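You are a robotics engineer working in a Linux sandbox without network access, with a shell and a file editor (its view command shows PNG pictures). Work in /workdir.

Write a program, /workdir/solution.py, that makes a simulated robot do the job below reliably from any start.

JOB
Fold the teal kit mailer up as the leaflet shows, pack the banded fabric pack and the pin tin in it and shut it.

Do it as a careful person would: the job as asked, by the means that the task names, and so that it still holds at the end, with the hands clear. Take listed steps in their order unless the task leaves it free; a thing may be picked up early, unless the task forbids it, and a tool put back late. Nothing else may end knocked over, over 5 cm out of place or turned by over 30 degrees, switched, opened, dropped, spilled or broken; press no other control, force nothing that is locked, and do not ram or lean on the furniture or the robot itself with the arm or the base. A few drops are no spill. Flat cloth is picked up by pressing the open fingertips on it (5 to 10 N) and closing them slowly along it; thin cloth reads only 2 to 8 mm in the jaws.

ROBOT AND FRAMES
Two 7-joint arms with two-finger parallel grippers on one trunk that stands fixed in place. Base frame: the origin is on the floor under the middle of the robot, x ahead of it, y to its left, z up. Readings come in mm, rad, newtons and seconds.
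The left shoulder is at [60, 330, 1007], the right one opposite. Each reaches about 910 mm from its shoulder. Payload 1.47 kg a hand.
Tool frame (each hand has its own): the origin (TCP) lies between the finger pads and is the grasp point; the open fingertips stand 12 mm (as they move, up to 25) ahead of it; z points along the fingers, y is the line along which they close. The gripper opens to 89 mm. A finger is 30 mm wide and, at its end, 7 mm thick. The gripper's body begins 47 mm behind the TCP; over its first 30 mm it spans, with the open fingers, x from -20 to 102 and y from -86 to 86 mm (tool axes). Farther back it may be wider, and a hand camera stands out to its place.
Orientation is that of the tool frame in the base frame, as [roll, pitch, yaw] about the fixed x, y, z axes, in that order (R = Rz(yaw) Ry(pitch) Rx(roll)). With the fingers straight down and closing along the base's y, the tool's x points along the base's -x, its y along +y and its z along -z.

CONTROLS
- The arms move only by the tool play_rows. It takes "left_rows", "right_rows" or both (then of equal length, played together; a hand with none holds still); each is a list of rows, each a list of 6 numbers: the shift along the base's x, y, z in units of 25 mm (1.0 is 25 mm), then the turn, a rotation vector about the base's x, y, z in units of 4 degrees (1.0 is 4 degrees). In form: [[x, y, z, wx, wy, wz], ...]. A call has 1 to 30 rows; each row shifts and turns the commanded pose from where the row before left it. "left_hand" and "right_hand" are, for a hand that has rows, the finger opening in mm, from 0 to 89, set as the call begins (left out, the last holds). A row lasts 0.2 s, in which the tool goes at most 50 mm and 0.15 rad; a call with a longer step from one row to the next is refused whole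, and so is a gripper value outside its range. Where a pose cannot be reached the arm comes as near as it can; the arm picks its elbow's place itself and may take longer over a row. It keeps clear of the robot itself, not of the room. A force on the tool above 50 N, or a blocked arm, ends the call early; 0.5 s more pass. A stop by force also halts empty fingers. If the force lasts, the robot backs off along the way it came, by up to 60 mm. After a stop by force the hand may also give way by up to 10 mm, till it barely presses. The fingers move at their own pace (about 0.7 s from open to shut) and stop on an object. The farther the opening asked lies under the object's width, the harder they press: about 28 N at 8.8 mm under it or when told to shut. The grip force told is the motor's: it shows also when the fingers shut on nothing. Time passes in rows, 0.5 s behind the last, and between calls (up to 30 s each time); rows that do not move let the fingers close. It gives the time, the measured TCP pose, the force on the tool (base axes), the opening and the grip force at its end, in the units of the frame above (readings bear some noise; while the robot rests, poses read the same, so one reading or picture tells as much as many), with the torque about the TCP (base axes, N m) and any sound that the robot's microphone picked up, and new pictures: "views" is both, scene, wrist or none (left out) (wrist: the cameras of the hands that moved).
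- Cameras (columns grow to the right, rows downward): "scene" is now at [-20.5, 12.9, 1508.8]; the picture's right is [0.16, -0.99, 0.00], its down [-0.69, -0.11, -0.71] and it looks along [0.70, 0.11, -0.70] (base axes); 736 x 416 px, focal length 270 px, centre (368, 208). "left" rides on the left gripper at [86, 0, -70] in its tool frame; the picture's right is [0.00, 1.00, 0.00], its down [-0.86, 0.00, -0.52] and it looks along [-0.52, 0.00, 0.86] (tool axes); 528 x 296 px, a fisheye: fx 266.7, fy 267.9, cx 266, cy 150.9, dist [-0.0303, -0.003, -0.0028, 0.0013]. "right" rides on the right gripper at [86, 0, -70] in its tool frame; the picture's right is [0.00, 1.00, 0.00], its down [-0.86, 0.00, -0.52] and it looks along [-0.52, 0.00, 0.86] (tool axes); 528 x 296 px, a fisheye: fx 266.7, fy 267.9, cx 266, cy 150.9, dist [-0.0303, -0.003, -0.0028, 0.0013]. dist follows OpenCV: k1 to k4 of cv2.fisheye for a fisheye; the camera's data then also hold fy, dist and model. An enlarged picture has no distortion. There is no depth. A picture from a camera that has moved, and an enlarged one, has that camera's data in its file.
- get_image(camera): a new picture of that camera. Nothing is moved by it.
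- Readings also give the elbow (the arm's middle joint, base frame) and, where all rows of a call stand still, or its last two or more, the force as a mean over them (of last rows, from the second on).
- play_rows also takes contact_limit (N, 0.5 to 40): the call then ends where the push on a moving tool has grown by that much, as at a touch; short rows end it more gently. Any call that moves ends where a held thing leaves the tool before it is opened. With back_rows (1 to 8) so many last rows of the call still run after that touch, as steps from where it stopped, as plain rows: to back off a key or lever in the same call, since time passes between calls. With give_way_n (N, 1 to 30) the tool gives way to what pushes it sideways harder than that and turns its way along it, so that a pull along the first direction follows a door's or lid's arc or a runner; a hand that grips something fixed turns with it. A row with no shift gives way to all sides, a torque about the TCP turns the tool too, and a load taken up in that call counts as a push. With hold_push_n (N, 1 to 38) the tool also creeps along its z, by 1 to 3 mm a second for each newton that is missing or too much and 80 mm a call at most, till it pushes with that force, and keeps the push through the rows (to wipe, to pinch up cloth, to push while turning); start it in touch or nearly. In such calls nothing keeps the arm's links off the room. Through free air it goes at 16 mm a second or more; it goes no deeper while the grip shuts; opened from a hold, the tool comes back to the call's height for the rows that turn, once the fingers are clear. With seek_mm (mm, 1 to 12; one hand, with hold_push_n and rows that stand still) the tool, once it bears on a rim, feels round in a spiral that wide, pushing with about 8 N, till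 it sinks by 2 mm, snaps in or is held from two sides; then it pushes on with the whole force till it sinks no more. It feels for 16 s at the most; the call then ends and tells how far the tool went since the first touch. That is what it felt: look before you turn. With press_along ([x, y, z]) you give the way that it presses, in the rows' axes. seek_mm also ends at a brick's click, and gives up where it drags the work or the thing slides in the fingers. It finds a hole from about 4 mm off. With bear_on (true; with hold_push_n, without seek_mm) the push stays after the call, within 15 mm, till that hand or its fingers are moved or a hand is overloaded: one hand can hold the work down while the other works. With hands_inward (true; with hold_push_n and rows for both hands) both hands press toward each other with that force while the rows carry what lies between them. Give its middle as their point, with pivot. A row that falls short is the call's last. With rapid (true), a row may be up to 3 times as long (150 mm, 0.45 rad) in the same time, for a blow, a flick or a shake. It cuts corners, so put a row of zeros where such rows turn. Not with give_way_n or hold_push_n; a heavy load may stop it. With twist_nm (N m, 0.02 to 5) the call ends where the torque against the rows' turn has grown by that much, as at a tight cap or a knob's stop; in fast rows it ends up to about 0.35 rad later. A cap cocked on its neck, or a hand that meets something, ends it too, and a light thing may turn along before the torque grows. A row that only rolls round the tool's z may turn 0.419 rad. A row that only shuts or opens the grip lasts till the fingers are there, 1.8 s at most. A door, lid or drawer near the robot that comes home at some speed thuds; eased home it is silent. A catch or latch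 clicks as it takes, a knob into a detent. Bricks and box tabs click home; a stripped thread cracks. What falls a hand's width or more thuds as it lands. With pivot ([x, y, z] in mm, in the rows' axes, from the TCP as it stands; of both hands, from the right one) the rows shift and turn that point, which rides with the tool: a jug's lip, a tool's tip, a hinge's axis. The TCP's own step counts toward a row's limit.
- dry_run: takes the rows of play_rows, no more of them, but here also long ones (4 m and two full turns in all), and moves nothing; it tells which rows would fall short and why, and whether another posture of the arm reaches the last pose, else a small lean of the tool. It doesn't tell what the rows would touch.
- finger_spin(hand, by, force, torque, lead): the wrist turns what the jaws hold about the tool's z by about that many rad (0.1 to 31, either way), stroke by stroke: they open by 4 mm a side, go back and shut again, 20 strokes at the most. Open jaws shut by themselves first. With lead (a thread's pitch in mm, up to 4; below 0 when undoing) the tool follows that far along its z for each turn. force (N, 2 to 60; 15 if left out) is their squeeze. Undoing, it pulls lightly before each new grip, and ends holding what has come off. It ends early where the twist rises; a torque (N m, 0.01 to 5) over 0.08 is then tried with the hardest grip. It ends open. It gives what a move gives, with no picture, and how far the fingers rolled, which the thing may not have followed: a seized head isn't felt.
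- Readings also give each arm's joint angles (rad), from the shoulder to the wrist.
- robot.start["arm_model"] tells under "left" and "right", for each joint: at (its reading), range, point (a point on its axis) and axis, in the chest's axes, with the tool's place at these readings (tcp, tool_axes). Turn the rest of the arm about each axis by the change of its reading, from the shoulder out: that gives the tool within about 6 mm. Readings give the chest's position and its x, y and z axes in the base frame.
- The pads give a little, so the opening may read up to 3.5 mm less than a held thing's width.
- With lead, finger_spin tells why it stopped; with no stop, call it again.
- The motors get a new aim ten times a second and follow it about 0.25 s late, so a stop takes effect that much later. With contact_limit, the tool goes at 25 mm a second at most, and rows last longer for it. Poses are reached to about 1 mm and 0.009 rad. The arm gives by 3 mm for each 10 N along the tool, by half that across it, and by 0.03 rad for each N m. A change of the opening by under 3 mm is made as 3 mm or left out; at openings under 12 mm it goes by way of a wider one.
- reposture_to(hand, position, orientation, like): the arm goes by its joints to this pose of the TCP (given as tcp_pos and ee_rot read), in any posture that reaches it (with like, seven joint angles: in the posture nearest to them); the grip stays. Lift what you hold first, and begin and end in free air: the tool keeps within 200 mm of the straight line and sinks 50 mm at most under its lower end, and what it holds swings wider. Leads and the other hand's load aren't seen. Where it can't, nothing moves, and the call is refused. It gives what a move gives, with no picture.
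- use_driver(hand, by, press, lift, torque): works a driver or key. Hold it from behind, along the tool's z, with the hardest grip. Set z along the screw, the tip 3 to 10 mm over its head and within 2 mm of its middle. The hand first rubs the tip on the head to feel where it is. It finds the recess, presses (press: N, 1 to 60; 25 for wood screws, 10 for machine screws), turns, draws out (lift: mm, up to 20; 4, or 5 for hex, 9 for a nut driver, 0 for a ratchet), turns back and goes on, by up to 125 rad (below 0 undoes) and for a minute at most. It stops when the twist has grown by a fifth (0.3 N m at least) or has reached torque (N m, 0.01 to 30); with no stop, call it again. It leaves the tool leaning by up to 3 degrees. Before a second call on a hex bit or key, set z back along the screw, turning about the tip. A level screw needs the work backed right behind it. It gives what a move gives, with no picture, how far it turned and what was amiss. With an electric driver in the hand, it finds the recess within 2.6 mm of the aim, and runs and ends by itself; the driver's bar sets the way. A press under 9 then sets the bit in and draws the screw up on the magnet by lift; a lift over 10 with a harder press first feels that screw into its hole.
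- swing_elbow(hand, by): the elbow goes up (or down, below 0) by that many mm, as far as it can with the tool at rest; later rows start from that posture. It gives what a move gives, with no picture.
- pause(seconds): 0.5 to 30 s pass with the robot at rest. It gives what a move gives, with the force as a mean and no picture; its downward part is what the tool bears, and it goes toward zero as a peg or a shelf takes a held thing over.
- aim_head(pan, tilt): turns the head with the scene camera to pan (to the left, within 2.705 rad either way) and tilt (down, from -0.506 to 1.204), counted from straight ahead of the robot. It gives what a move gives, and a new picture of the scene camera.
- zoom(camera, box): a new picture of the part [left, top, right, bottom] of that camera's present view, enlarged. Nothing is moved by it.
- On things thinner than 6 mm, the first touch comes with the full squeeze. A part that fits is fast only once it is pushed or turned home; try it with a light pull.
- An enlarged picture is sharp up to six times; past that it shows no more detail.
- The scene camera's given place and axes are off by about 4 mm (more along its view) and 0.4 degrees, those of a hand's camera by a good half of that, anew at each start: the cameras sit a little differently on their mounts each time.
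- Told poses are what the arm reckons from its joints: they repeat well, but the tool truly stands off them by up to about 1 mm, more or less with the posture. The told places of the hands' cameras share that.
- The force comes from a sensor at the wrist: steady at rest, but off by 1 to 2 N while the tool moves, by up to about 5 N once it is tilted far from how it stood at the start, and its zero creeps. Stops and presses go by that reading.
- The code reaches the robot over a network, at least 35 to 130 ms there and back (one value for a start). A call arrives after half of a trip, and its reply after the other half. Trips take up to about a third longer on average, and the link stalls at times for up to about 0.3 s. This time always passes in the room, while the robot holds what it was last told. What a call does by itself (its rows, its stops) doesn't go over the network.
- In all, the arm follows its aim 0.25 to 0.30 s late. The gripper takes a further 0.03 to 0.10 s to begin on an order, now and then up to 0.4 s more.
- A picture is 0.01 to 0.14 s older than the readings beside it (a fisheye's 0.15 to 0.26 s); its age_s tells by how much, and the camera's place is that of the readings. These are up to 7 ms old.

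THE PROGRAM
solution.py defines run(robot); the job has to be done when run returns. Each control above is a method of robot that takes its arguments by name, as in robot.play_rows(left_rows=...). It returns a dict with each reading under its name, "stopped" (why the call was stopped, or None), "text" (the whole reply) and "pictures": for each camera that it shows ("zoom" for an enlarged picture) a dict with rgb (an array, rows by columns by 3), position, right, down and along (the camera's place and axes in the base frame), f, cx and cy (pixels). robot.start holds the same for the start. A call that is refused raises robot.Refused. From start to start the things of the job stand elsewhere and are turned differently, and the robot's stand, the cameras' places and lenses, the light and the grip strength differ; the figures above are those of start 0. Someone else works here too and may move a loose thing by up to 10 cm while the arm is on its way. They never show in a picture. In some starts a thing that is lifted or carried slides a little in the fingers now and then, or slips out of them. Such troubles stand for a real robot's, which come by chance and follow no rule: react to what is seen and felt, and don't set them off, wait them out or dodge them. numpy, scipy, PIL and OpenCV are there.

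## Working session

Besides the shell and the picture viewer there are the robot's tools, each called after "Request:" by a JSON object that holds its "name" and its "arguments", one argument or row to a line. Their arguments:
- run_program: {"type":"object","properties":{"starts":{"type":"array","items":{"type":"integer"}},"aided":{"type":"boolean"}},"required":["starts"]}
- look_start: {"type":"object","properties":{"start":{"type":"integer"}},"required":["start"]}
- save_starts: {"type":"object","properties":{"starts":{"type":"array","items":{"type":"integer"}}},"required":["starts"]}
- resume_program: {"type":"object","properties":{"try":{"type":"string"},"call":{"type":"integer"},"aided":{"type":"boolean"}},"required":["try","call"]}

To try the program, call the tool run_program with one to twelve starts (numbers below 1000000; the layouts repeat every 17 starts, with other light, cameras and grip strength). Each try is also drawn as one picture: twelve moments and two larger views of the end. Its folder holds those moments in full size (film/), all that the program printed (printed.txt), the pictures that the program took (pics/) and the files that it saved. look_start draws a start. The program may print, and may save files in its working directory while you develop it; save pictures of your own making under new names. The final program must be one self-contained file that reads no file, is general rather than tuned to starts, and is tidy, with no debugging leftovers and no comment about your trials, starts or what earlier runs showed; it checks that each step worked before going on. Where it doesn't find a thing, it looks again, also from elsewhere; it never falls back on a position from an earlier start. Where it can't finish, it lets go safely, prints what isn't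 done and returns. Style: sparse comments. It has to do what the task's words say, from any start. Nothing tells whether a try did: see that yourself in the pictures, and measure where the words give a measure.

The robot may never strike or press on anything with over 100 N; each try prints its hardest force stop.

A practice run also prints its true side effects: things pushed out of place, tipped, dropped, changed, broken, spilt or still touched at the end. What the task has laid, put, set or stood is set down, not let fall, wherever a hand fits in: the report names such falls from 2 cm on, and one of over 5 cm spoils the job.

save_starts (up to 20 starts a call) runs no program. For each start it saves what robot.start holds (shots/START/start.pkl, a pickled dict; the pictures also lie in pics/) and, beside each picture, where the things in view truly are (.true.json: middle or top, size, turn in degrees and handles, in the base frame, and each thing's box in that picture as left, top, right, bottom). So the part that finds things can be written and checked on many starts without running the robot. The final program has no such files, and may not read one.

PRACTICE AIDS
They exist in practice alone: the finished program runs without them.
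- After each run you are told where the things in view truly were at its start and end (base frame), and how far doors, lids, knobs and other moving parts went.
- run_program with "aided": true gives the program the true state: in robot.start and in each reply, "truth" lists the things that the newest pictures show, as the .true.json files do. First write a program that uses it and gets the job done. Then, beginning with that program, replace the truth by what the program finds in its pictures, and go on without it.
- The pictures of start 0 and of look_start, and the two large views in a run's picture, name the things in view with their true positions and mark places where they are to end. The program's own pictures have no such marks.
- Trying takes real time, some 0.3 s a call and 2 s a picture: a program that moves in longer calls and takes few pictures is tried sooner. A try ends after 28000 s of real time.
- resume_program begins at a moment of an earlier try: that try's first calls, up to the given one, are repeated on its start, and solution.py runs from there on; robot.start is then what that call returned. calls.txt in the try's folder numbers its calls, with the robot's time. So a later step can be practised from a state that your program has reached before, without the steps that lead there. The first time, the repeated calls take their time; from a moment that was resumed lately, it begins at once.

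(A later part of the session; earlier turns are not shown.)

```bash
cd /workdir/dev; cat c_vision.py d_poses.py
```

```text
# Seeing

def rim(outline, step=6):
    corners = np.array([(*p, 0) for p in outline], float)
    return np.concatenate([np.linspace(a, b, int(np.linalg.norm(b - a) / step) + 1, endpoint=False)
                           for a, b in zip(corners, np.roll(corners, -1, 0))])


def oblong(u0, u1, half):
    return rim(both([(u0, half), (u1, half)]), 4)


RIMS = {name: rim(panel[3]) for name, panel in PANELS.items()}


def carried(name):
    return [name] + [n for child, panel in PANELS.items() if panel[0] == name for n in carried(child)]


def ramp(value, low, high):
    return np.clip((value - low) / (high - low), 0, 1)


def teal(r, g, b):
    return ramp((np.minimum(g, b) - r) / (np.minimum(g, b) + 12), .05, .3)


def dark(r, g, b):
    light = np.maximum(r, g)
    return -light / np.median(light)


def pale(r, g, b):
    low = np.minimum(r, b)
    grey = low / (np.maximum(r, g) + 10)
    return ramp(grey / np.median(grey), 1.05, 1.3) * ramp(low / np.median(low), .8, 1.25)


def label(r, g, b):
    yellow = (np.minimum(r, g) - b) / (g + 20)
    return (pale(r, g, b) - ramp(yellow - np.median(yellow), .08, .25)) / 2


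class View:
    def __init__(self, picture, correction=np.eye(4)):
        self.picture, self.eye = picture, apply(correction, picture['position'])
        self.axes = correction[:3, :3] @ np.transpose([picture[k] for k in ('right', 'down', 'along')])
        self.planes = cv2.split(picture['rgb'].astype(np.float32))

    def project(self, points):
        p, ray = self.picture, (points - self.eye) @ self.axes
        if p.get('model') == 'fisheye':
            off = np.hypot(ray[..., :1], ray[..., 1:2]) + 1e-9
            angle = np.arctan2(off, ray[..., 2:])
            scale = angle * np.polyval([*p['dist'][::-1], 1], angle ** 2) / off
        else:
            scale = 1 / np.maximum(ray[..., 2:], 1)
        return ray[..., :2] * scale * (p['f'], p.get('fy', p['f'])) + (p['cx'] - .5, p['cy'] - .5)

    def sample(self, image, points):
        return cv2.remap(image, self.project(points).astype(np.float32), None, cv2.INTER_LINEAR)

    def slope(self, tint, blur, point):
        """The tint's gradient, blurred by `blur` mm at that point and scaled to 1 on a clean edge."""
        sigma = max(.8, blur * self.picture['f'] / np.linalg.norm(point - self.eye))
        image = cv2.GaussianBlur(tint(*self.planes).astype(np.float32), (0, 0), sigma)
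        return np.dstack(np.gradient(image)[::-1]) * np.float32(2.5 * sigma)

    def contrast(self, slope, loops, shifts=np.zeros((1, 3))):
        """For each shift, how clearly the tint begins at these closed lines."""
        normals = []
        for loop in loops:
            q = self.project(loop)
            n = (np.roll(q, -1, 0) - np.roll(q, 1, 0))[:, ::-1] * (1, -1)
            normals.append(-np.sign((n * (q - q.mean(0))).sum()) * n / (np.linalg.norm(n, axis=1)[:, None] + 1e-6))
        return (self.sample(slope, np.concatenate(loops) + shifts[:, None]) * np.concatenate(normals)).sum(2).mean(1)

    def match(self, tint, loops, pose, reach, swing, blur):
        """Shifts and turns `pose` on the level till the loops fit; gives it with its contrast."""
        points = np.concatenate(loops)
        middle = points.mean(0)
        size = np.linalg.norm((points - middle)[:, :2], axis=1).mean()
        while blur > .3:
            slope, notch = self.slope(tint, max(blur, 1.2), apply(pose, middle)), np.degrees(blur / size)
            steps = blur * np.arange(-(reach // blur), reach // blur + 1)
            shifts, found = np.array([(x, y, 0) for x in steps for y in steps]), []
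            for angle in notch * np.arange(-(swing // notch), swing // notch + 1):
                turned = pose @ turn(Z, angle, middle)
                fit = self.contrast(slope, [apply(turned, loop) for loop in loops], shifts)
                found.append((fit.max(), shift(*shifts[fit.argmax()]) @ turned))
            fit, pose = max(found, key=lambda f: f[0])
            reach, swing, blur = 1.6 * blur, 1.6 * notch, blur / 2
        return pose, fit

    def faces(self, box, folds, names=PANELS):
        """The rims of the panels' faces that are turned to the camera, in the box's frame."""
        poses = {name: panel_pose(name, folds) for name in names}
        return [apply(T, RIMS[name] + CARD * Z * (apply(inv(box @ T), self.eye)[2] > MID)) for name, T in poses.items()]

    def angle(self, box, folds, name, low=-10, high=110):
        slope, angles = self.slope(teal, 1.6, box[:3, 3]), np.arange(low, high + 1)
        fits = [self.contrast(slope, [apply(box, f) for f in self.faces(box, {**folds, name: a}, carried(name))])[0]
                for a in angles]
        return angles[np.argmax(fits)], max(fits)

    def table_edge(self):
        xs, ys = np.arange(280., 560), np.arange(-450., 450, 3)
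        shade = np.log(self.sample(self.planes[0], np.stack(np.broadcast_arrays(xs[:, None], ys, TOP), -1)) + 5)
        rise = np.median(shade[6:] - shade[:-6], axis=1)
        last = np.flatnonzero(rise > .4 * rise.max())[-1]
        return xs[last - 5 + np.argmax(rise[last - 5:last + 1])] + 3


# Hand poses in the box's frame

def front_push(angle, out=50):
    point = apply(panel_pose('front', {'front': angle}), (-HALF_DEEP - out, -45, 0))
    return tool(point, vec(.55, .65, -1), X, (15, 0, tip(0)))


def front_grip(hand, wall):
    grip = tool(vec(-HALF_DEEP - 45, 45, MID), vec(cos(22), -sin(22), 0), Y)
    return sided(panel_pose('front', {'front': wall}) @ grip, hand)


def wing_hold(back):
    slant = np.interp(back, [0, 38, 70], [-10, 12, 20])
    return panel_pose('lid', {'back': back}) @ tool(vec(190, 112, MID), vec(-sin(slant), -cos(slant), 0), -X)


def back_push(angle):
    wall = panel_pose('back', {'back': angle})
    off, lean, out = (np.interp(angle, [76, 135], k) for k in ([15, 50], [63, 55], [46, 38]))
    along = wall[:3, :3] @ vec(-cos(off) * cos(lean), -cos(off) * sin(lean), sin(off))
    return against(apply(wall, (HALF_DEEP + out, 66, 0)), -wall[:3, 2], along, X)


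def ear_push(hand, end, angle):
    if end == 'back':
        wall, u = np.interp(angle, [-35, 20, 90, 155], [72, 88, 88, 76]), HALF_DEEP + np.interp(angle, [-30, 40], [28, 18])
        along = vec(np.interp(angle, [-30, 0, 60, 155], [-.1, .1, .2, .35]), np.interp(angle, [60, 120], [-1.3, -.8]), -1)
    else:
        wall, u, along = 86, -HALF_DEEP - 22, vec(0, -.6, -1)
    ear = panel_pose(f'left {end} ear', {end: wall, f'left {end} ear': angle})
    point = apply(ear, (u, 85 + np.interp(angle, [0, 50, 100, 155], [36, 31, 36, 40]), 0))
    return sided(against(point, -ear[:3, 2], along, -X), hand)


def roll_push(hand, fold, opening=0):
    """Pose whose inward finger bears on the inner wall when the side's three creases add up to `fold`."""
    rolled = max(0, fold - 90) / 2
    wall = panel_pose('left inner', {'left outer': min(fold, 90), 'left top': rolled, 'left inner': rolled})
    out = np.interp(fold, [180, 245, 250, 270], [40, 55, 56, 50])
    point = apply(wall, (np.interp(fold, [30, 100], [-32, 0]), 158.2 + out, 0))
    lean = np.interp(fold, [20, 90, 180, 225], [50, 25, 18, 0])
    twist = np.interp(fold, [25, 90, 180, 215], [80, 20, 10, 0])
    T = (shift(*point) @ turn(Y, np.interp(fold, [18, 50], [-25, 0])) @ turn(X, -lean)
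         @ tool(0 * Z, -Z, vec(-cos(twist), -sin(twist), 0), (0, -opening / 2, tip(opening))))
    finger = apply(T, np.minimum(FINGERTIP, (99, 0, 99)) + (0, -opening / 2, tip(opening) - tip(0)))
    return sided(shift(*-wall[:3, 2] * ((finger - point) @ wall[:3, 2]).max()) @ T, hand)


def tuck_grip(hand, fold=0):
    grip = tool(vec(TUCK_CREASE + 5, 20, MID), vec(-cos(15), -sin(15), 0), Y, (15, 0, tip(0)))
    return sided(panel_pose('tuck', {'back': 89, 'tuck': fold}) @ grip, hand)


def wing_push(hand, angle):
    wing = panel_pose('left wing', {'back': 89, 'left wing': angle})
    point = apply(wing, (184, 77.3 + np.interp(angle, [0, 50, 100, 160], [34, 30, 32, 38]), 0))
    along = vec(np.interp(angle, [-15, 60, 160], [-.25, 0, .3]), -1, -.45)
    return sided(against(point, -wing[:3, 2], along, X), hand)


def lid_push(lid, back, lean, opening=54):
    """Open jaws astride the lid's edge, the far finger on the lid, `back` mm from the tuck flap's crease."""
    point = apply(panel_pose('lid', {'back': 89, 'lid': lid}), (TUCK_CREASE - back, 0, 0))
    return tool(point, vec(-sin(lean), 0, -cos(lean)), Y, (0, opening / 2, tip(opening)))


def flap_push(lid, tuck, opening=54):
    """The same, with the near finger bending the tuck flap."""
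    u, _, z = apply(panel_pose('tuck', {'tuck': tuck}), (TUCK_CREASE + 35, 0, 0))
    slope = np.degrees(np.arcsin(z / opening))
    return lid_push(lid, TUCK_CREASE - u + opening * cos(slope), 91 - lid - slope, opening)


def item_grip(width, along=vec(sin(9), 0, -cos(9))):
    T = tool(0 * Z, along, -X, tip(width) * Z)
    corners = [(x, y * (width / 2 + 4), tip(width)) for x in (-15, 15) for y in (-1, 1)]
    return shift(z=3.5 - apply(T, corners)[:, 2].min()) @ T
```

```bash
cd /workdir/dev; cat steps.py
```

```text
def top_view(pic, xs, ys, z):
    P = np.stack(np.broadcast_arrays(xs[:, None], ys[None], z), -1)
    q = project_(pic, P.reshape(-1, 3)).reshape(len(xs), len(ys), 2).astype(np.float32)
    return cv2.remap(pic['rgb'], q - .5, None, cv2.INTER_LINEAR)


def table_edge(pic):
    xs, ys = np.arange(300., 520), np.arange(-450., 450, 3)
    shade = np.log(top_view(pic, xs, ys, TOP)[..., 0] + 5.)
    rise = np.median(shade[6:] - shade[:-6], axis=1)
    last = np.flatnonzero(rise > .4 * rise.max())[-1]
    return xs[last - 5 + np.argmax(rise[last - 5:last + 1])] + 3


def see(g):
    peek(g)
    return true_box()


def yaw(T):
    return np.degrees(np.arctan2(T[1, 0], T[0, 0]))


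def slide_blank(g, goal):
    middle = vec(35, 0, 0)
    for stroke in range(12):
        box = see(g)
        c, off = apply(box, middle), yaw(goal @ inv(box))
        way = apply(goal, middle) - c
        print('  off', round(off, 1), way)
        if abs(off) < 3 and abs(way[0]) < 5 and abs(way[1]) < 15:
            return box
        off = np.clip(off, -25, 25)
        way *= min(1, 60 / np.linalg.norm(way))
        paths = {}
        for h, s in SIDE.items():
            spots = [c + k * way + apply(turn(Z, k * off), s * 90 * Y) for k in np.linspace(-.5, 1.5, 9)]
            paths[h] = [tool(p + (CARD + 1) * Z, vec(.35, -.3 * s, -1), X, (0, 0, 29)) for p in spots]
        g.move({h: [shift(z=60) @ p[0], shift(z=4) @ p[0]] for h, p in paths.items()}, grip={L: 0, R: 0})
        g.move({h: g.aim[h] for h in SIDE}, rest=5, hold_push_n=8, press_along=[0, 0, -1])
        for h in SIDE:
            g.aim[h] = paths[h][0]
        g.move({h: p[1:] for h, p in paths.items()}, step=10, hold_push_n=8, press_along=[0, 0, -1])
        g.aim.update({h: g.pose(h) for h in SIDE})
        g.move({h: [shift(z=50) @ g.aim[h]] for h in SIDE})
        print('  asked', off, way)


def hold_down(g, hand, pose, newtons=18):
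    g.go(hand, [shift(z=50) @ pose, shift(z=5) @ pose], grip=0)
    g.press(hand, newtons, shift(x=-4) @ g.aim[hand], step=1, rest=5, bear_on=True)


def front_push(angle, r=50):
    point = apply(panel_pose('front', {'front': angle}), (-HALF_DEEP - r, -45, 0))
    return tool(point, vec(.55, .65, -1), X, (15, 0, 24.6))


FINGERTIP = np.array([(x, y, 24.6) for x in (-15, 15) for y in (-4.5, 4.5)]
                     + [(x, y, 17) for x in (-11, 11) for y in (-13, 13)])


def against(point, normal, along, camera):
    """Pose of the shut fingers, their tip over `point` and just touching the face with this outward normal."""
    T = tool(point, along, camera, tip(0) * Z)
    return shift(*-normal * ((apply(T, FINGERTIP) - point) @ normal).min()) @ T


def front_grip(hand, wall=85, v=45, lean=22):
    grip = tool(vec(-HALF_DEEP - 45, v, MID), vec(cos(lean), -sin(lean), 0), Y)
    return sided(panel_pose('front', {'front': wall}) @ grip, hand)


def wing_hold(back):
    slant = np.interp(back, [0, 38, 70], [-10, 12, 20])
    return panel_pose('lid', {'back': back}) @ tool(vec(190, 112, MID), vec(-sin(slant), -cos(slant), 0), -X)


def ear_push(hand, end, angle):
    back = end == 'back'
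    wall = np.interp(angle, [-35, 20, 90, 155], [72, 88, 88, 76]) if back else 86
    ear = panel_pose(f'left {end} ear', {end: wall, f'left {end} ear': angle})
    point = apply(ear, ((HALF_DEEP + (np.interp(angle, [-30, 40], [28, 18]) if back else 22)) * (1 if back else -1), 85 + np.interp(angle, [0, 50, 100, 155], [36, 31, 36, 40]), 0))
    along = vec(np.interp(angle, [-30, 0, 60, 155], [-.1, .1, .2, .35]), np.interp(angle, [60, 120], [-1.3, -.8]), -1) if back else vec(0, -.6, -1)
    return sided(against(point, -ear[:3, 2], along, -X), hand)


def backed(pose, mm):
    return pose @ shift(z=-mm)


def leave(g, hand, opening=None, back=60, roll=0):
    if opening:
        g.grip(hand, opening)
    away = backed(g.aim[hand], back)
    g.go(hand, [away, shift(0, SIDE[hand] * 60, max(0, TOP + 170 - away[2, 3])) @ away])
    g.park(hand, roll)


def take_front(g, hand, box, wall=83):
    pose = box @ front_grip(hand, wall)
    g.park(hand, 90)
    g.go(hand, [backed(pose, 130), backed(pose, 55)], grip=40)
    g.go(hand, pose, step=15)
    g.grip(hand, 0)


def fold_back(g, box, home):
    g.park(L, 140)
    take_front(g, R, box)
    hold = front_grip(R, 83)
    g.go(R, home @ hold, step=12)
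    peek(g)
    hinge = (-HALF_DEEP, 0, MID)
    rolled = lambda k: home @ turn(X, 20 * k, (0, -220, 0))
    wing = lambda k: rolled(k) @ turn(Y, 26 * k - 20, hinge) @ wing_hold(0)
    g.go(R, [rolled(k) @ hold for k in span(0, 1, .1)], step=10)
    peek(g, name='rolled')
    g.go(L, [shift(-40, 0, 50) @ backed(wing(1), 110), backed(wing(1), 60)], grip=55)
    g.go(L, wing(1), step=15)
    peek(g, 'left', name='wingL')
    print('wing', g.grip(L, 0), g.force(L))
    g.grip(L, 14)
    ks = span(1, 0, .07)
    g.move({R: [rolled(k) @ hold for k in ks], L: [wing(k) for k in ks]}, step=20)
    peek(g, name='lowered')
    g.move({}, grip={L: 22, R: 40}, rest=3)
    base = home @ sided(tool(vec(5, 20, CARD), vec(.1, -.3, -1), Y, (0, 0, 28)), R)
    g.go(R, [backed(g.aim[R], 70), shift(z=75) @ base])
    g.go(R, shift(-4, 0, 35) @ base, grip=0)
    g.go(R, shift(z=4) @ base, step=5)
    g.press(R, 15, rest=5, bear_on=True)
    peek(g, name='pressed')
    g.go(L, [home @ wing_hold(a) for a in [*span(33, 82, 5), *span(82, 42, 5)]], step=15)
    peek(g)
    side = home @ sided(tool(vec(0, 175, CARD), vec(0, -.5, -1), Y, (0, 0, 29)), R)
    g.go(R, [shift(z=90) @ base, shift(z=90) @ side])
    hold_down(g, R, side)
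    peek(g)
    g.go(L, [home @ wing_hold(a) for a in span(42, 146, 5)], grip=14, step=15, rest=3)
    g.go(L, [home @ wing_hold(a) for a in span(146, 76, 5)], step=20)
    leave(g, L, 40, 80)
    crease_back(g, see(g))


def crease_back(g, box):
    start = box @ back_push(68)
    g.go(L, [shift(0, 120, 60) @ start, shift(0, 90, 0) @ start], grip=0)
    g.go(L, start, step=20)
    g.go(L, [box @ back_push(a) for a in span(68, 136, 7)], step=12)
    g.press(L, 26, rest=14)
    peek(g)
    g.wait(30)
    peek(g); print(g.force(L), g.force(R))
    crease_back2(g, box)


def crease_back2(g, box):
    print('aim', g.aim[L][:3, 3], g.pose(L)[:3, 3])
    g.go(L, shift(8, 0, 24) @ g.aim[L], step=8)
    print('aim', g.aim[L][:3, 3], g.pose(L)[:3, 3], g.force(L), g.force(R)); peek(g)
    g.aim[L] = g.pose(L)
    g.go(L, [box @ back_push(a) for a in span(125, 68, 7)], step=15)
    peek(g); print(g.force(R))
    g.go(L, shift(0, 100, 40) @ g.aim[L])
    leave(g, R, back=40)
    peek(g, name='backdone')


def fold_ears(g, hand, box):
    g.park(hand, 140)
    for end in ('back', 'front'):
        first = -35 if end == 'back' else -18
        start = box @ ear_push(hand, end, first)
        g.go(hand, [backed(start, 130), backed(start, 50)], grip=0)
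        g.go(hand, start, step=20)
        g.go(hand, [box @ ear_push(hand, end, a) for a in span(first, 155, 9)], step=12, rest=3)
        peek(g, name=hand + end); print(g.force(hand))
        g.go(hand, [box @ ear_push(hand, end, a) for a in span(155, 110, 15)], step=12)
        g.go(hand, shift(0, SIDE[hand] * 30, 90) @ g.aim[hand], step=20)
        peek(g)


def roll_push(hand, fold, opening):
    """Pose whose inward finger bears on the inner wall when the side's three creases add up to `fold`."""
    rolled = max(0, fold - 90) / 2
    wall = panel_pose('left inner', {'left outer': min(fold, 90), 'left top': rolled, 'left inner': rolled})
    point = apply(wall, (np.interp(fold, [30, 100], [-32, 0]), 158.2 + np.interp(fold, [90, 180, 245, 250, 270], [40, 40, 55, 56, 50]), 0))
    lean = np.interp(fold, [20, 90, 180, 225], [50, 25, 18, 0])
    twist = np.interp(fold, [25, 90, 180, 215], [80, 20, 10, 0])
    T = shift(*point) @ turn(Y, np.interp(fold, [18, 50], [-25, 0])) @ turn(X, -lean) @ tool(0 * Z, -Z, vec(-cos(twist), -sin(twist), 0), (0, -opening / 2, tip(opening)))
    finger = apply(T, FINGERTIP.clip((-99, -99, 0), (99, 0, 99)) + (0, -opening / 2, tip(opening) - tip(0)))
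    return sided(shift(*-wall[:3, 2] * ((finger - point) @ wall[:3, 2]).max()) @ T, hand)


def roll_side(g, hand, box):
    holder = OTHER[hand]
    hold = box @ front_grip(holder, 88)
    g.park(hand, -100)
    near = shift(x=-68)
    g.go(holder, near @ hold, step=15)
    start = near @ box @ roll_push(hand, -5, 0)
    out = shift(*SIDE[hand] * 50 * box[:3, 1])
    g.go(hand, [shift(z=120) @ out @ start, out @ start], grip=0)
    g.go(hand, start, step=20)
    peek(g, name='under')
    g.go(hand, [near @ box @ roll_push(hand, a, 0) for a in span(-5, 20, 6)], step=15)
    peek(g)
    g.move({holder: hold, hand: box @ roll_push(hand, 20, 0)}, step=15)
    peek(g)
    g.go(hand, [box @ roll_push(hand, a, 0) for a in span(20, 92, 7)], step=15)
    peek(g, name='raised'); print(g.force(hand))
    g.go(hand, box @ roll_push(hand, 92, 54), grip=54, step=10)
    g.go(hand, [box @ roll_push(hand, a, 54) for a in span(92, 180, 8)], step=10)
    peek(g, name='level'); print(g.force(hand))
    for fold, opening in ((205, 52), (225, 47), (240, 40), (250, 31)):
        g.go(hand, box @ roll_push(hand, fold, opening), grip=opening, step=4)
    peek(g)
    g.go(hand, box @ roll_push(hand, 270, 10), grip=0, step=3, rest=4)
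    peek(g, name='pinched'); print(g.force(hand), g.width(hand), g.now[hand + '_gripper_force'])
    g.grip(hand, 26)
    seat(g, hand, box)


def seat(g, hand, box):
    top = box @ sided(tool(vec(0, 84, HIGH + CARD), -Z, -X, tip(0) * Z), hand)
    g.go(hand, shift(z=18) @ top, step=20)
    g.grip(hand, 0)
    g.go(hand, shift(z=4) @ top, step=7)
    for n in (10, 20, 30):
        g.press(hand, n, rest=7); print(g.now['text'][-200:] if n == 30 else '')
        peek(g); print(g.force(hand), g.pose(hand)[:3, 3])
    g.go(hand, shift(z=60) @ g.aim[hand])
    g.aim[hand] = g.pose(hand)
    peek(g, name='seated')


def back_push(angle):
    wall = panel_pose('back', {'back': angle})
    off, lean, r = (np.interp(angle, [76, 135], k) for k in ([15, 50], [63, 55], [46, 38]))
    along = wall[:3, :3] @ vec(-cos(off) * cos(lean), -cos(off) * sin(lean), sin(off))
    return against(apply(wall, (HALF_DEEP + r, 66, 0)), -wall[:3, 2], along, X)


def right_back(g, box):
    start = box @ back_push(68)
    g.park(L)
    g.go(L, [shift(0, 120, 90) @ start, shift(0, 90, 50) @ start], grip=0)
    g.go(L, [shift(0, 90, 0) @ start, start], step=20)
    g.go(L, [box @ back_push(a) for a in span(68, 93, 5)], step=8, rest=2)
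    peek(g)
    g.go(L, [start, shift(0, 90, 0) @ start, shift(0, 120, 90) @ start], step=20)
    peek(g)


ITEMS = {L: ('pack', 100, 52, 32), R: ("tin", 62, 42, -38)}


def item_grip(width):
    return tool(6 * Z, vec(sin(9), 0, -cos(9)), -X, tip(width) * Z)


def see_item(g, hand):
    t = TR[ITEMS[hand][0]]
    return shift(*t['centre'][:2], TOP) @ turn(Z, t['yaw'])


def pack_item(g, hand, box):
    name, length, width, v = ITEMS[hand]
    s = SIDE[hand]
    item = see_item(g, hand)
    if (s * yaw(item) - 10) % 360 > 180:
        item = item @ turn(Z, 180)
    grip = item_grip(width)
    g.park(hand, -90)
    g.go(hand, [shift(z=130) @ item @ grip, shift(z=40) @ item @ grip], grip=width + 28)
    g.go(hand, item @ grip, step=12)
    print('width', g.grip(hand, width - 7), g.now[hand + '_gripper_force'])
    g.go(hand, shift(z=130) @ item @ grip, step=25)
    print('weight', g.force(hand))
    place = lambda u, h: box @ shift(u, v, CARD + h) @ turn(X, 10 * s, (0, -s * width / 2, 0)) @ grip
    side = box @ shift(-30, s * 220, 130)
    g.go(hand, [side @ turn(Z, s * 45) @ grip, box @ shift(-12, v, 130) @ grip, place(-8, 72)], step=30)
    peek(g, hand, name + '_over')
    g.go(hand, [place(6 if hand == L else 4, 70), place(4, 60), place(4, 6)], step=8)
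    peek(g); print(g.force(hand))
    print(g.go(hand, place(4, -3), step=2, contact_limit=3), g.pose(hand)[:3, 3], g.force(hand))
    g.aim[hand] = g.pose(hand)
    g.grip(hand, width + 7)
    g.go(hand, box @ shift(-8, -s * 10, 60) @ inv(box) @ g.aim[hand], step=15)
    g.go(hand, shift(-20, 0, 100) @ g.aim[hand])
    g.park(hand, -90)
    peek(g, name=name + '_in'); print(TR[name])


def tuck_grip(hand, fold=0, lean=15):
    grip = tool(vec(234, 20, MID), vec(-cos(lean), -sin(lean), 0), Y, (15 * np.sign(lean), 0, tip(0)))
    return sided(panel_pose('tuck', {'back': 89, 'tuck': fold}) @ grip, hand)


def wing_push(hand, angle):
    wing = panel_pose('left wing', {'back': 89, 'left wing': angle})
    point = apply(wing, (184, 77.3 + np.interp(angle, [0, 50, 100, 160], [34, 30, 32, 38]), 0))
    return sided(against(point, -wing[:3, 2], vec(np.interp(angle, [-15, 60, 160], [-.25, 0, .3]), -1, -.45), X), hand)


def fold_wing(g, hand, box, most=168):
    holder = OTHER[hand]
    hold = box @ tuck_grip(holder)
    g.park(holder, 90)
    g.go(holder, [shift(z=110) @ hold, backed(hold, 65)], grip=55)
    g.go(holder, hold, step=20)
    print('tuck', g.grip(holder, 0))
    g.go(holder, shift(z=-1.5) @ hold, rest=1)
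    g.park(hand)
    start = box @ wing_push(hand, -18)
    g.go(hand, [backed(start, 130), backed(start, 50)], grip=0)
    g.go(hand, start, step=20)
    peek(g); print(g.force(holder))
    g.go(hand, [box @ wing_push(hand, a) for a in span(-18, most, 9)], step=12, rest=3)
    peek(g, name=hand + 'wing'); print(g.force(hand), g.force(holder))
    g.wait(8)
    g.go(hand, [box @ wing_push(hand, a) for a in span(most, 72, 12)], step=12)
    g.go(hand, backed(g.aim[hand], 100))
    peek(g)


def fold_tuck(g, box):
    g.go(L, [box @ shift(z=-2) @ tuck_grip(L, a) for a in span(0, 106, 5)], step=15, rest=3)
    peek(g, name='tuckmax'); print(g.force(L))
    g.go(L, [box @ shift(z=-1) @ tuck_grip(L, a) for a in span(106, 58, 8)], step=25)
    g.grip(L, 30)
    g.go(L, [backed(g.aim[L], 80), shift(0, 60, 70) @ backed(g.aim[L], 100)])
    peek(g, name='tuckrest')


def lid_push(lid, back, lean, opening):
    """Open jaws astride the lid's edge, the far finger on the lid, `back` mm from the tuck flap's crease."""
    point = apply(panel_pose('lid', {'back': 89, 'lid': lid}), (229.1 - back, 0, 0))
    return tool(point, vec(-sin(lean), 0, -cos(lean)), Y, (0, opening / 2, tip(opening)))


def flap_push(lid, tuck, down=35, opening=54):
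    """The same, with the near finger bending the tuck flap, `down` mm from its crease."""
    u, _, z = apply(panel_pose('tuck', {'tuck': tuck}), (229.1 + down, 0, 0))
    slope = np.degrees(np.arcsin(z / opening))
    return lid_push(lid, 229.1 - u + opening * cos(slope), 91 - lid - slope, opening)


def shut_lid(g, box):
    start, astride = box @ lid_push(-6, 22, 10, 85), box @ lid_push(50, 20, 20, 54)
    g.park(L, 90)
    g.go(L, [shift(0, 60, 100) @ start, shift(z=70) @ start], grip=85)
    g.go(L, start, step=20)
    g.go(L, [box @ lid_push(a, 24, 10 + a / 4, 85) for a in span(-6, 35, 5)] + [astride], step=12)
    peek(g, 'left', name='shut0'); print(g.force(L))
    g.grip(L, 54)
    peek(g, 'left', name='shut1'); print(g.force(L))
    g.go(L, [box @ flap_push(np.interp(a, [60, 100, 114], [50, 52, 56]), a) for a in span(56, 114, 5)], step=6)
    peek(g, 'left', name='shut2'); print(g.force(L))
    g.go(L, [box @ flap_push(a, 114) for a in span(56, 69, 2)], step=6)
    peek(g, 'left', name='shut3'); print(g.force(L))
    g.go(L, [box @ lid_push(69 + 3 * k, 52 - 32 * k, 25 * k - 15, 54) for k in span(0, 1, .15)], step=6)
    peek(g, 'left', name='shut4'); print(g.force(L))
    g.go(L, [box @ lid_push(a, 20, 6, 54) for a in span(72, 92, 2)], step=5, rest=2)
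    peek(g, name='shut'); print(g.force(L), g.now['text'][:200])


def hold_rim(g, box):
    pose = box @ sided(against(vec(-8, 83, HIGH + CARD), Z, vec(0, -.9, -1), X), R)
    g.park(R)
    g.go(R, [shift(0, -40, 60) @ pose, shift(z=5) @ pose], grip=0)
    g.press(R, 24, rest=7, bear_on=True)
    print('rim', g.pose(R)[:3, 3], pose[:3, 3], g.force(R))
```

```bash
cd /workdir/dev; cat core.py dbg.py mk.sh
```

```text
import cv2
import numpy as np
from scipy.spatial.transform import Rotation

L, R = 'left', 'right'
SIDE = {L: 1, R: -1}
OTHER = {L: R, R: L}
TOP = 740.
PARK = np.array([400., 360, 980])


class Trouble(Exception):
    pass


def vec(*a):
    return np.array(a, float)


def unit(a):
    a = np.asarray(a, float)
    return a / np.linalg.norm(a)


def sin(deg):
    return np.sin(np.radians(deg))


def cos(deg):
    return np.cos(np.radians(deg))


def shift(x=0., y=0., z=0.):
    T = np.eye(4)
    T[:3, 3] = x, y, z
    return T


def turn(axis, deg, about=(0, 0, 0)):
    T = np.eye(4)
    T[:3, :3] = cv2.Rodrigues(unit(axis) * np.radians(deg))[0]
    T[:3, 3] = about - T[:3, :3] @ about
    return T


X, Y, Z = np.eye(3)
inv = np.linalg.inv


def apply(T, points):
    return np.asarray(points, float) @ T[:3, :3].T + T[:3, 3]


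def rotvec(M):
    return Rotation.from_matrix(M[:3, :3]).as_rotvec()


def tool(point, along, camera, at=(0, 0, 0)):
    """Pose with the fingers along `along`, the camera to the side `camera` and the tool point `at` on `point`."""
    z = unit(along)
    x = unit(camera - z * np.dot(camera, z))
    T = np.eye(4)
    T[:3, :3] = np.column_stack([x, np.cross(z, x), z])
    T[:3, 3] = point - T[:3, :3] @ at
    return T


def sided(T, hand):
    """A pose written for the left hand, mirrored when it is for the right one."""
    m = np.diag([1., SIDE[hand], 1, 1])
    return m @ T @ m


def tip(opening):
    return float(np.interp(opening, [0, 20, 40, 60, 75, 89], [24.6, 25, 24.1, 21, 17.2, 12]))


def span(a, b, step):
    return np.linspace(a, b, max(1, int(np.ceil(abs(b - a) / step))) + 1)[1:]


def between(a, b, step, angle):
    d, w = (b - a)[:3, 3], rotvec(b[:3, :3] @ a[:3, :3].T)
    n = max(1, int(np.ceil(max(np.linalg.norm(d) / step, np.linalg.norm(w) / angle) - 1e-6)))
    return n, d / n, w / n


class Rig:
    def __init__(self, robot):
        self.robot, self.now, self.heard = robot, dict(robot.start), ''
        self.aim = {h: self.pose(h) for h in SIDE}

    def call(self, name, **args):
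        reply = getattr(self.robot, name)(**args)
        self.now.update(reply)
        return reply

    def pose(self, hand):
        T = shift(*self.now[hand + '_tcp_pos'])
        T[:3, :3] = Rotation.from_euler('xyz', self.now[hand + '_ee_rot']).as_matrix()
        return T

    def force(self, hand):
        return np.array(self.now[hand + '_wrist_force'])

    def width(self, hand):
        return self.now[hand + '_gripper_width']

    def move(self, paths, step=40, angle=.13, grip=None, rest=0, **options):
        """Plays {hand: poses}; gives the reason if the robot stopped early."""
        grip = grip or {}
        rows = {h: [] for h in {**paths, **grip}}
        for h, path in paths.items():
            for goal in np.reshape(path, (-1, 4, 4)):
                n, d, w = between(self.aim[h], goal, step, angle)
                rows[h] += [np.r_[d / 25, np.degrees(w) / 4].tolist()] * n
                self.aim[h] = goal
        count = max(1, max(map(len, rows.values())) + rest)
        for i in range(0, count, 30):
            args = {h + '_rows': (r + [[0.] * 6] * count)[i:min(count, i + 30)] for h, r in rows.items()}
            args.update({h + '_hand': float(w) for h, w in grip.items() if i == 0})
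            reply = self.call('play_rows', **args, **options)
            short = 'out of reach' in reply['text']
            if reply['stopped'] or short:
                self.aim.update({h: self.pose(h) for h in rows})
                if short:
                    raise Trouble('a pose is out of reach')
                return reply['stopped']

    def go(self, hand, path, grip=None, **options):
        return self.move({hand: path}, grip=None if grip is None else {hand: grip}, **options)

    def grip(self, hand, opening):
        self.move({}, grip={hand: opening}, rest=3)
        return self.width(hand)

    def park(self, hand, roll=0):
        """Goes by the joints to the hand's own side, with the camera turned outward by `roll` degrees."""
        s = SIDE[hand]
        goal = sided(tool(PARK, -Z, vec(cos(roll), sin(roll), 0)), hand)
        self.call('reposture_to', hand=hand, position=goal[:3, 3].tolist(),
                  orientation=Rotation.from_matrix(goal[:3, :3]).as_euler('xyz').tolist(),
                  like=[.3 * s, -.4, -.4 * s, 2.4, -.2 * s, 1.1, float(s * np.radians(roll))])
        self.aim[hand] = goal

    def press(self, hand, newtons, path=None, along=(0., 0., -1.), **options):
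        stop = self.go(hand, self.aim[hand] if path is None else path, hold_push_n=newtons,
                       press_along=[float(a) for a in along], **options)
        self.aim[hand] = self.pose(hand)
        return stop

    def wait(self, seconds):
        for _ in range(int(np.ceil(seconds / 30))):
            self.call('pause', seconds=seconds / np.ceil(seconds / 30))


# The blank in its own frame: x to the lid, y to the left, z up from the table. Each panel is given
# with its parent, a point and the direction of its crease, and its outline.
CARD, MID = 3., 1.5
HALF_DEEP, HALF_WIDE, HIGH = 56.5, 88.3, 63.1


def both(half):
    return half + [(u, -v) for u, v in half[::-1]]


PANELS = {
    'base': (None, None, None, both([(-56.5, 88.3), (56.5, 88.3)])),
    'front': ('base', (-56.5, 0), Y, both([(-109.5, 0), (-112.4, 7.1), (-119.5, 10), (-119.5, 85), (-56.5, 85)])),
    'back': ('base', (56.5, 0), -Y, both([(56.5, 85), (119.6, 85)])),
    'lid': ('back', (119.6, 0), -Y, both([(119.6, 77.3), (229.1, 77.3)])),
    'tuck': ('lid', (229.1, 0), -Y, both([(229.1, 72), (266, 72), (276, 69.3), (283.3, 62), (286, 52)])),
}
for _hand, _s in SIDE.items():
    for _name, _parent, _v, _outline in (
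            ('front ear', 'front', 85, [(-59, 85), (-117, 85), (-116, 112), (-102, 137), (-59, 137)]),
            ('back ear', 'back', 85, [(59, 85), (117, 85), (116, 112), (102, 137), (59, 137)]),
            ('outer', 'base', 88.3, [(-57.7, 88.3), (57.7, 88.3), (57.7, 151.4), (-57.7, 151.4)]),
            ('top', _hand + ' outer', 151.4, [(-57.7, 151.4), (57.7, 151.4), (57.7, 158.2), (-57.7, 158.2)]),
            ('inner', _hand + ' top', 158.2, [(-53.7, 158.2), (53.7, 158.2), (51, 220.2), (-51, 220.2)]),
            ('wing', 'lid', 77.3, [(120.5, 77.3), (135, 102), (150, 116), (170, 130), (206, 130), (223, 77.3)])):
        PANELS[f'{_hand} {_name}'] = (_parent, (0, _s * _v), _s * X, [(u, _s * v) for u, v in _outline])


def panel_pose(name, folds):
    parent, point, axis, _ = PANELS[name]
    if parent is None:
        return np.eye(4)
    return panel_pose(parent, folds) @ turn(axis, folds.get(name, 0), (*point, MID))


np.set_printoptions(precision=1, suppress=True, linewidth=200)
from PIL import Image
TR = {}
def short(n):
    n = n.replace('teal kit mailer', '').strip() or 'base'
    for a, b in (('wall top', 'top'), (' wall', ''), ('lid wing', 'wing'), ('tuck flap', 'tuck'), ('banded fabric ', ''), ('pin ', '')): n = n.replace(a, b)
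    return n
_call = Rig.call
VERB = [0]
def call(s, name, **a):
    r = _call(s, name, **a); s.n = getattr(s, 'n', 0) + 1
    for t in r.get('truth') or []: TR[short(t['name'])] = t
    if name in ('get_image', 'zoom', 'dry_run'): return r
    hs = [h for h in SIDE if h + '_rows' in a or a.get('hand') == h]
    ex = [l for l in r['text'].split('\n') if not l.startswith(('left_', 'right_', 'time', 'chest', 'head pan', 'left joints', 'right joints', 'taken'))]
    if VERB[0] or [e for e in ex if "changed by as much" not in e and "still press" not in e]:
        for h in hs:
            print(f"#{s.n} t{r['time']:.0f} {h[0]} p{s.pose(h)[:3,3]} F{s.force(h)} w{s.width(h)}", np.round(r[h + '_joint angles'], 1) if VERB[0] > 1 or name == 'reposture_to' else '')
        if ex: print('    ', ' | '.join(ex)[:260])
    return r
Rig.call = call
def project_(pic, P):
    d = np.atleast_2d(P) - np.array(pic['position'])
    c = d @ np.array([pic['right'], pic['down'], pic['along']]).T
    if pic.get('model') == 'fisheye':
        r = np.hypot(c[:,0], c[:,1]); t = np.arctan2(r, c[:,2]); k = pic['dist']
        td = t*(1+k[0]*t**2+k[1]*t**4+k[2]*t**6+k[3]*t**8)
        return np.c_[pic['cx']+pic['f']*td*c[:,0]/r, pic['cy']+pic['fy']*td*c[:,1]/r]
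    return np.c_[pic['cx']+pic['f']*c[:,0]/c[:,2], pic['cy']+pic.get('fy',pic['f'])*c[:,1]/c[:,2]]
def true_box():
    m = TR['base']
    return shift(*m['centre'][:2], 740) @ turn(Z, m['yaw'] + 90)
def peek(g, cam='scene', name=None, half=200, P=None):
    if cam == 'scene' and getattr(g, 'spic', None) is not None:
        pic = g.spic
        P = vec(*TR['base']['centre'][:2], 800) if P is None else P
        c = project_(pic, P)[0]; hw = half * pic['f'] / np.linalg.norm(P - pic['position']); hh = hw * 416 / 736
        r = g.call('zoom', camera='scene', box=[int(x) for x in (max(0, c[0]-hw), max(0, c[1]-hh), min(736, c[0]+hw), min(416, c[1]+hh))]); out = r['pictures']['zoom']
    else:
        r = g.call('get_image', camera=cam); out = r['pictures'][cam]
        if cam == 'scene': g.spic = out
    if name: Image.fromarray(out['rgb']).save(name + '.png')
    b = TR['base']
    print('   ', name or '', 'box', b['centre'], b['yaw'], 'tilt', b['tilt'], ' '.join(''.join(w[0] for w in short(t['name']).split()[:-1]) + short(t['name']).split()[-1][:3] + '=%d' % round(t['now']) for t in sorted(r['truth'], key=lambda t: t['name']) if 'now' in t and abs(t['now']) > 1.5))
    seen = {short(t['name']): t for t in r['truth']}
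    if 'back' not in seen:
        for n in ('lid', 'left back ear', 'right back ear', 'left wing'):
            if n in seen and ('ear' not in n or abs(seen[n]['now']) < 8):
                p = apply(inv(true_box()), seen[n]['centre']); print('        back~', n, round(np.degrees(np.arctan2(p[2] - 1.5, p[0] - 56.5)))); break
    return out
def begin(robot):
    for t in robot.start.get('truth') or []: TR[short(t['name'])] = t
    return Rig(robot)
def dry(g, hand, path, label=''):
    a = g.aim[hand]; rows = []
    for T in path:
        rows.append(np.r_[(T - a)[:3, 3] / 25, np.degrees(rotvec(T[:3, :3] @ a[:3, :3].T)) / 4].tolist()); a = T
    t = g.robot.dry_run(**{hand + '_rows': rows})['text']
    print(label, t.replace('\n', ' | ')[:330])
#!/bin/bash
cd /workdir/dev; cat core.py dbg.py steps.py - > /workdir/solution.py
```

View /workdir/start0/pics/000_scene.png

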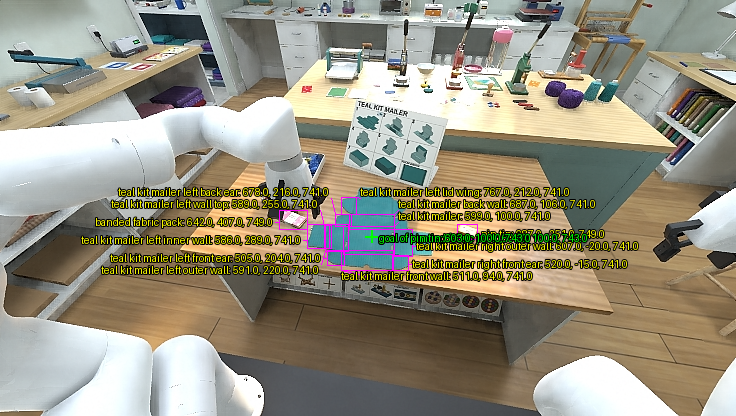

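```bash
cd /workdir; cat solution.py | sed -n '/^def run/,$p'; ls runs; cat dev/ov.py dev/mont.py; cat runs/042_start4/calls.txt | cut -c1-150 | sed -n 1,90p
```

```text
def run(robot):
    g = begin(robot)
    g.go(R, shift(0, -30, 60) @ g.aim[R], step=15)
    g.park(R); g.park(L)
    for i in range(4):
        peek(g, name='end')
        g.wait(30)
    print(TR['lid'], TR['tuck'])
002_start0
003_start0
004_start0
005_start0
006_start0
007_start0
008_start0
009_start0
010_start0
011_start0
012_start0
013_start0
014_start0
015_start0
015_start9
016_start0
017_start0
018_start0
019_start0
019_start4
020_start4
021_start4
022_start4
023_start4
024_start4
025_start4
026_start4
027_start4
028_start4
029_start4
030_start4
031_start4
032_start4
033_start4
034_start4
035_start4
036_start4
037_start4
038_start4
039_start4
040_start4
041_start4
042_start4
043_start4
from core import *
import json,sys
from PIL import Image
def load(f):
    p=json.load(open(f+'.json')); p['rgb']=np.array(Image.open(f+'.png').convert('RGB')); return p
def project(pic, P):
    d = np.atleast_2d(P) - np.array(pic['position'])
    c = d @ np.array([pic['right'], pic['down'], pic['along']]).T
    if pic.get('model') == 'fisheye':
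        r = np.hypot(c[:,0], c[:,1]); t = np.arctan2(r, c[:,2]); k = pic['dist']
        td = t*(1+k[0]*t**2+k[1]*t**4+k[2]*t**6+k[3]*t**8)
        return np.c_[pic['cx']+pic['f']*td*c[:,0]/r, pic['cy']+pic['fy']*td*c[:,1]/r]
    return np.c_[pic['cx']+pic['f']*c[:,0]/c[:,2], pic['cy']+pic.get('fy',pic['f'])*c[:,1]/c[:,2]]
def overlay(pic,box,folds,col=(255,0,0),im=None,names=None):
    im=pic['rgb'].copy() if im is None else im
    for n,(_,_,_,o) in PANELS.items():
        if names and n not in names: continue
        P=apply(box@panel_pose(n,folds),[(u,v,MID) for u,v in o])
        cv2.polylines(im,[np.round((project(pic,P)-.5)*16).astype(np.int32)],True,col,1,cv2.LINE_AA,4)
    return im
import sys
from PIL import Image, ImageDraw
out,cols,w=sys.argv[1],int(sys.argv[2]),int(sys.argv[3])
ims=[]
for f in sys.argv[4:]:
    im=Image.open(f).convert('RGB'); im=im.resize((w,int(im.height*w/im.width)),Image.LANCZOS)
    ImageDraw.Draw(im).text((3,3),f.split('/')[-1][:-4],fill=(255,255,0),stroke_width=1,stroke_fill=(0,0,0)); ims.append(im)
h=max(i.height for i in ims); rows=-(-len(ims)//cols)
M=Image.new('RGB',(cols*w,rows*h))
for k,i in enumerate(ims): M.paste(i,(k%cols*w,k//cols*h))
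M.save(out)
1 3.8 s reposture_to
2 7.0 s reposture_to
3 7.1 s get_image
4 10.5 s play_rows
5 12.3 s play_rows
6 17.7 s play_rows
7 18.8 s play_rows
8 18.9 s zoom
9 20.7 s play_rows
10 22.5 s play_rows
11 27.9 s play_rows
12 28.9 s play_rows
13 28.9 s zoom
14 30.7 s play_rows
15 32.5 s play_rows
16 37.9 s play_rows
17 38.9 s play_rows
18 38.9 s zoom
19 40.7 s play_rows
20 42.5 s play_rows
21 46.3 s play_rows
22 47.5 s play_rows
23 47.5 s zoom
24 49.1 s play_rows
25 50.9 s play_rows
26 54.7 s play_rows
27 55.8 s play_rows
28 55.9 s zoom
29 57.5 s play_rows
30 59.3 s play_rows
31 61.5 s play_rows
32 62.6 s play_rows
33 62.6 s zoom
34 63.9 s play_rows
35 65.6 s play_rows
36 67.8 s play_rows
37 69.0 s play_rows
38 69.0 s zoom
39 71.2 s reposture_to
40 73.1 s reposture_to
41 73.2 s get_image
42 76.0 s play_rows
43 78.4 s play_rows
44 78.4 s get_image
45 81.8 s play_rows
46 88.4 s play_rows
47 90.0 s play_rows
48 90.1 s zoom
49 93.5 s play_rows
50 93.5 s zoom
51 96.1 s play_rows
52 96.2 s zoom
53 98.0 s play_rows
54 101.2 s play_rows
55 101.2 s zoom
56 132.0 s pause
57 132.1 s zoom
58 134.4 s play_rows
59 134.5 s zoom
60 136.3 s play_rows
61 139.5 s play_rows
62 139.6 s zoom
63 170.3 s pause
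64 200.9 s pause
65 200.9 s zoom
66 203.3 s play_rows
67 203.4 s zoom
68 205.3 s play_rows
69 208.5 s play_rows
70 208.5 s zoom
71 239.3 s pause
72 269.9 s pause
73 300.4 s pause
74 331.0 s pause
75 331.0 s zoom
76 333.4 s play_rows
77 333.5 s zoom
78 335.3 s play_rows
79 338.4 s play_rows
80 338.5 s zoom
81 341.1 s play_rows
82 341.1 s zoom
83 342.9 s play_rows
84 344.7 s play_rows
85 346.0 s play_rows
86 346.1 s get_image
87 349.9 s reposture_to
88 352.5 s reposture_to
89 355.0 s play_rows
90 356.4 s play_rows
```

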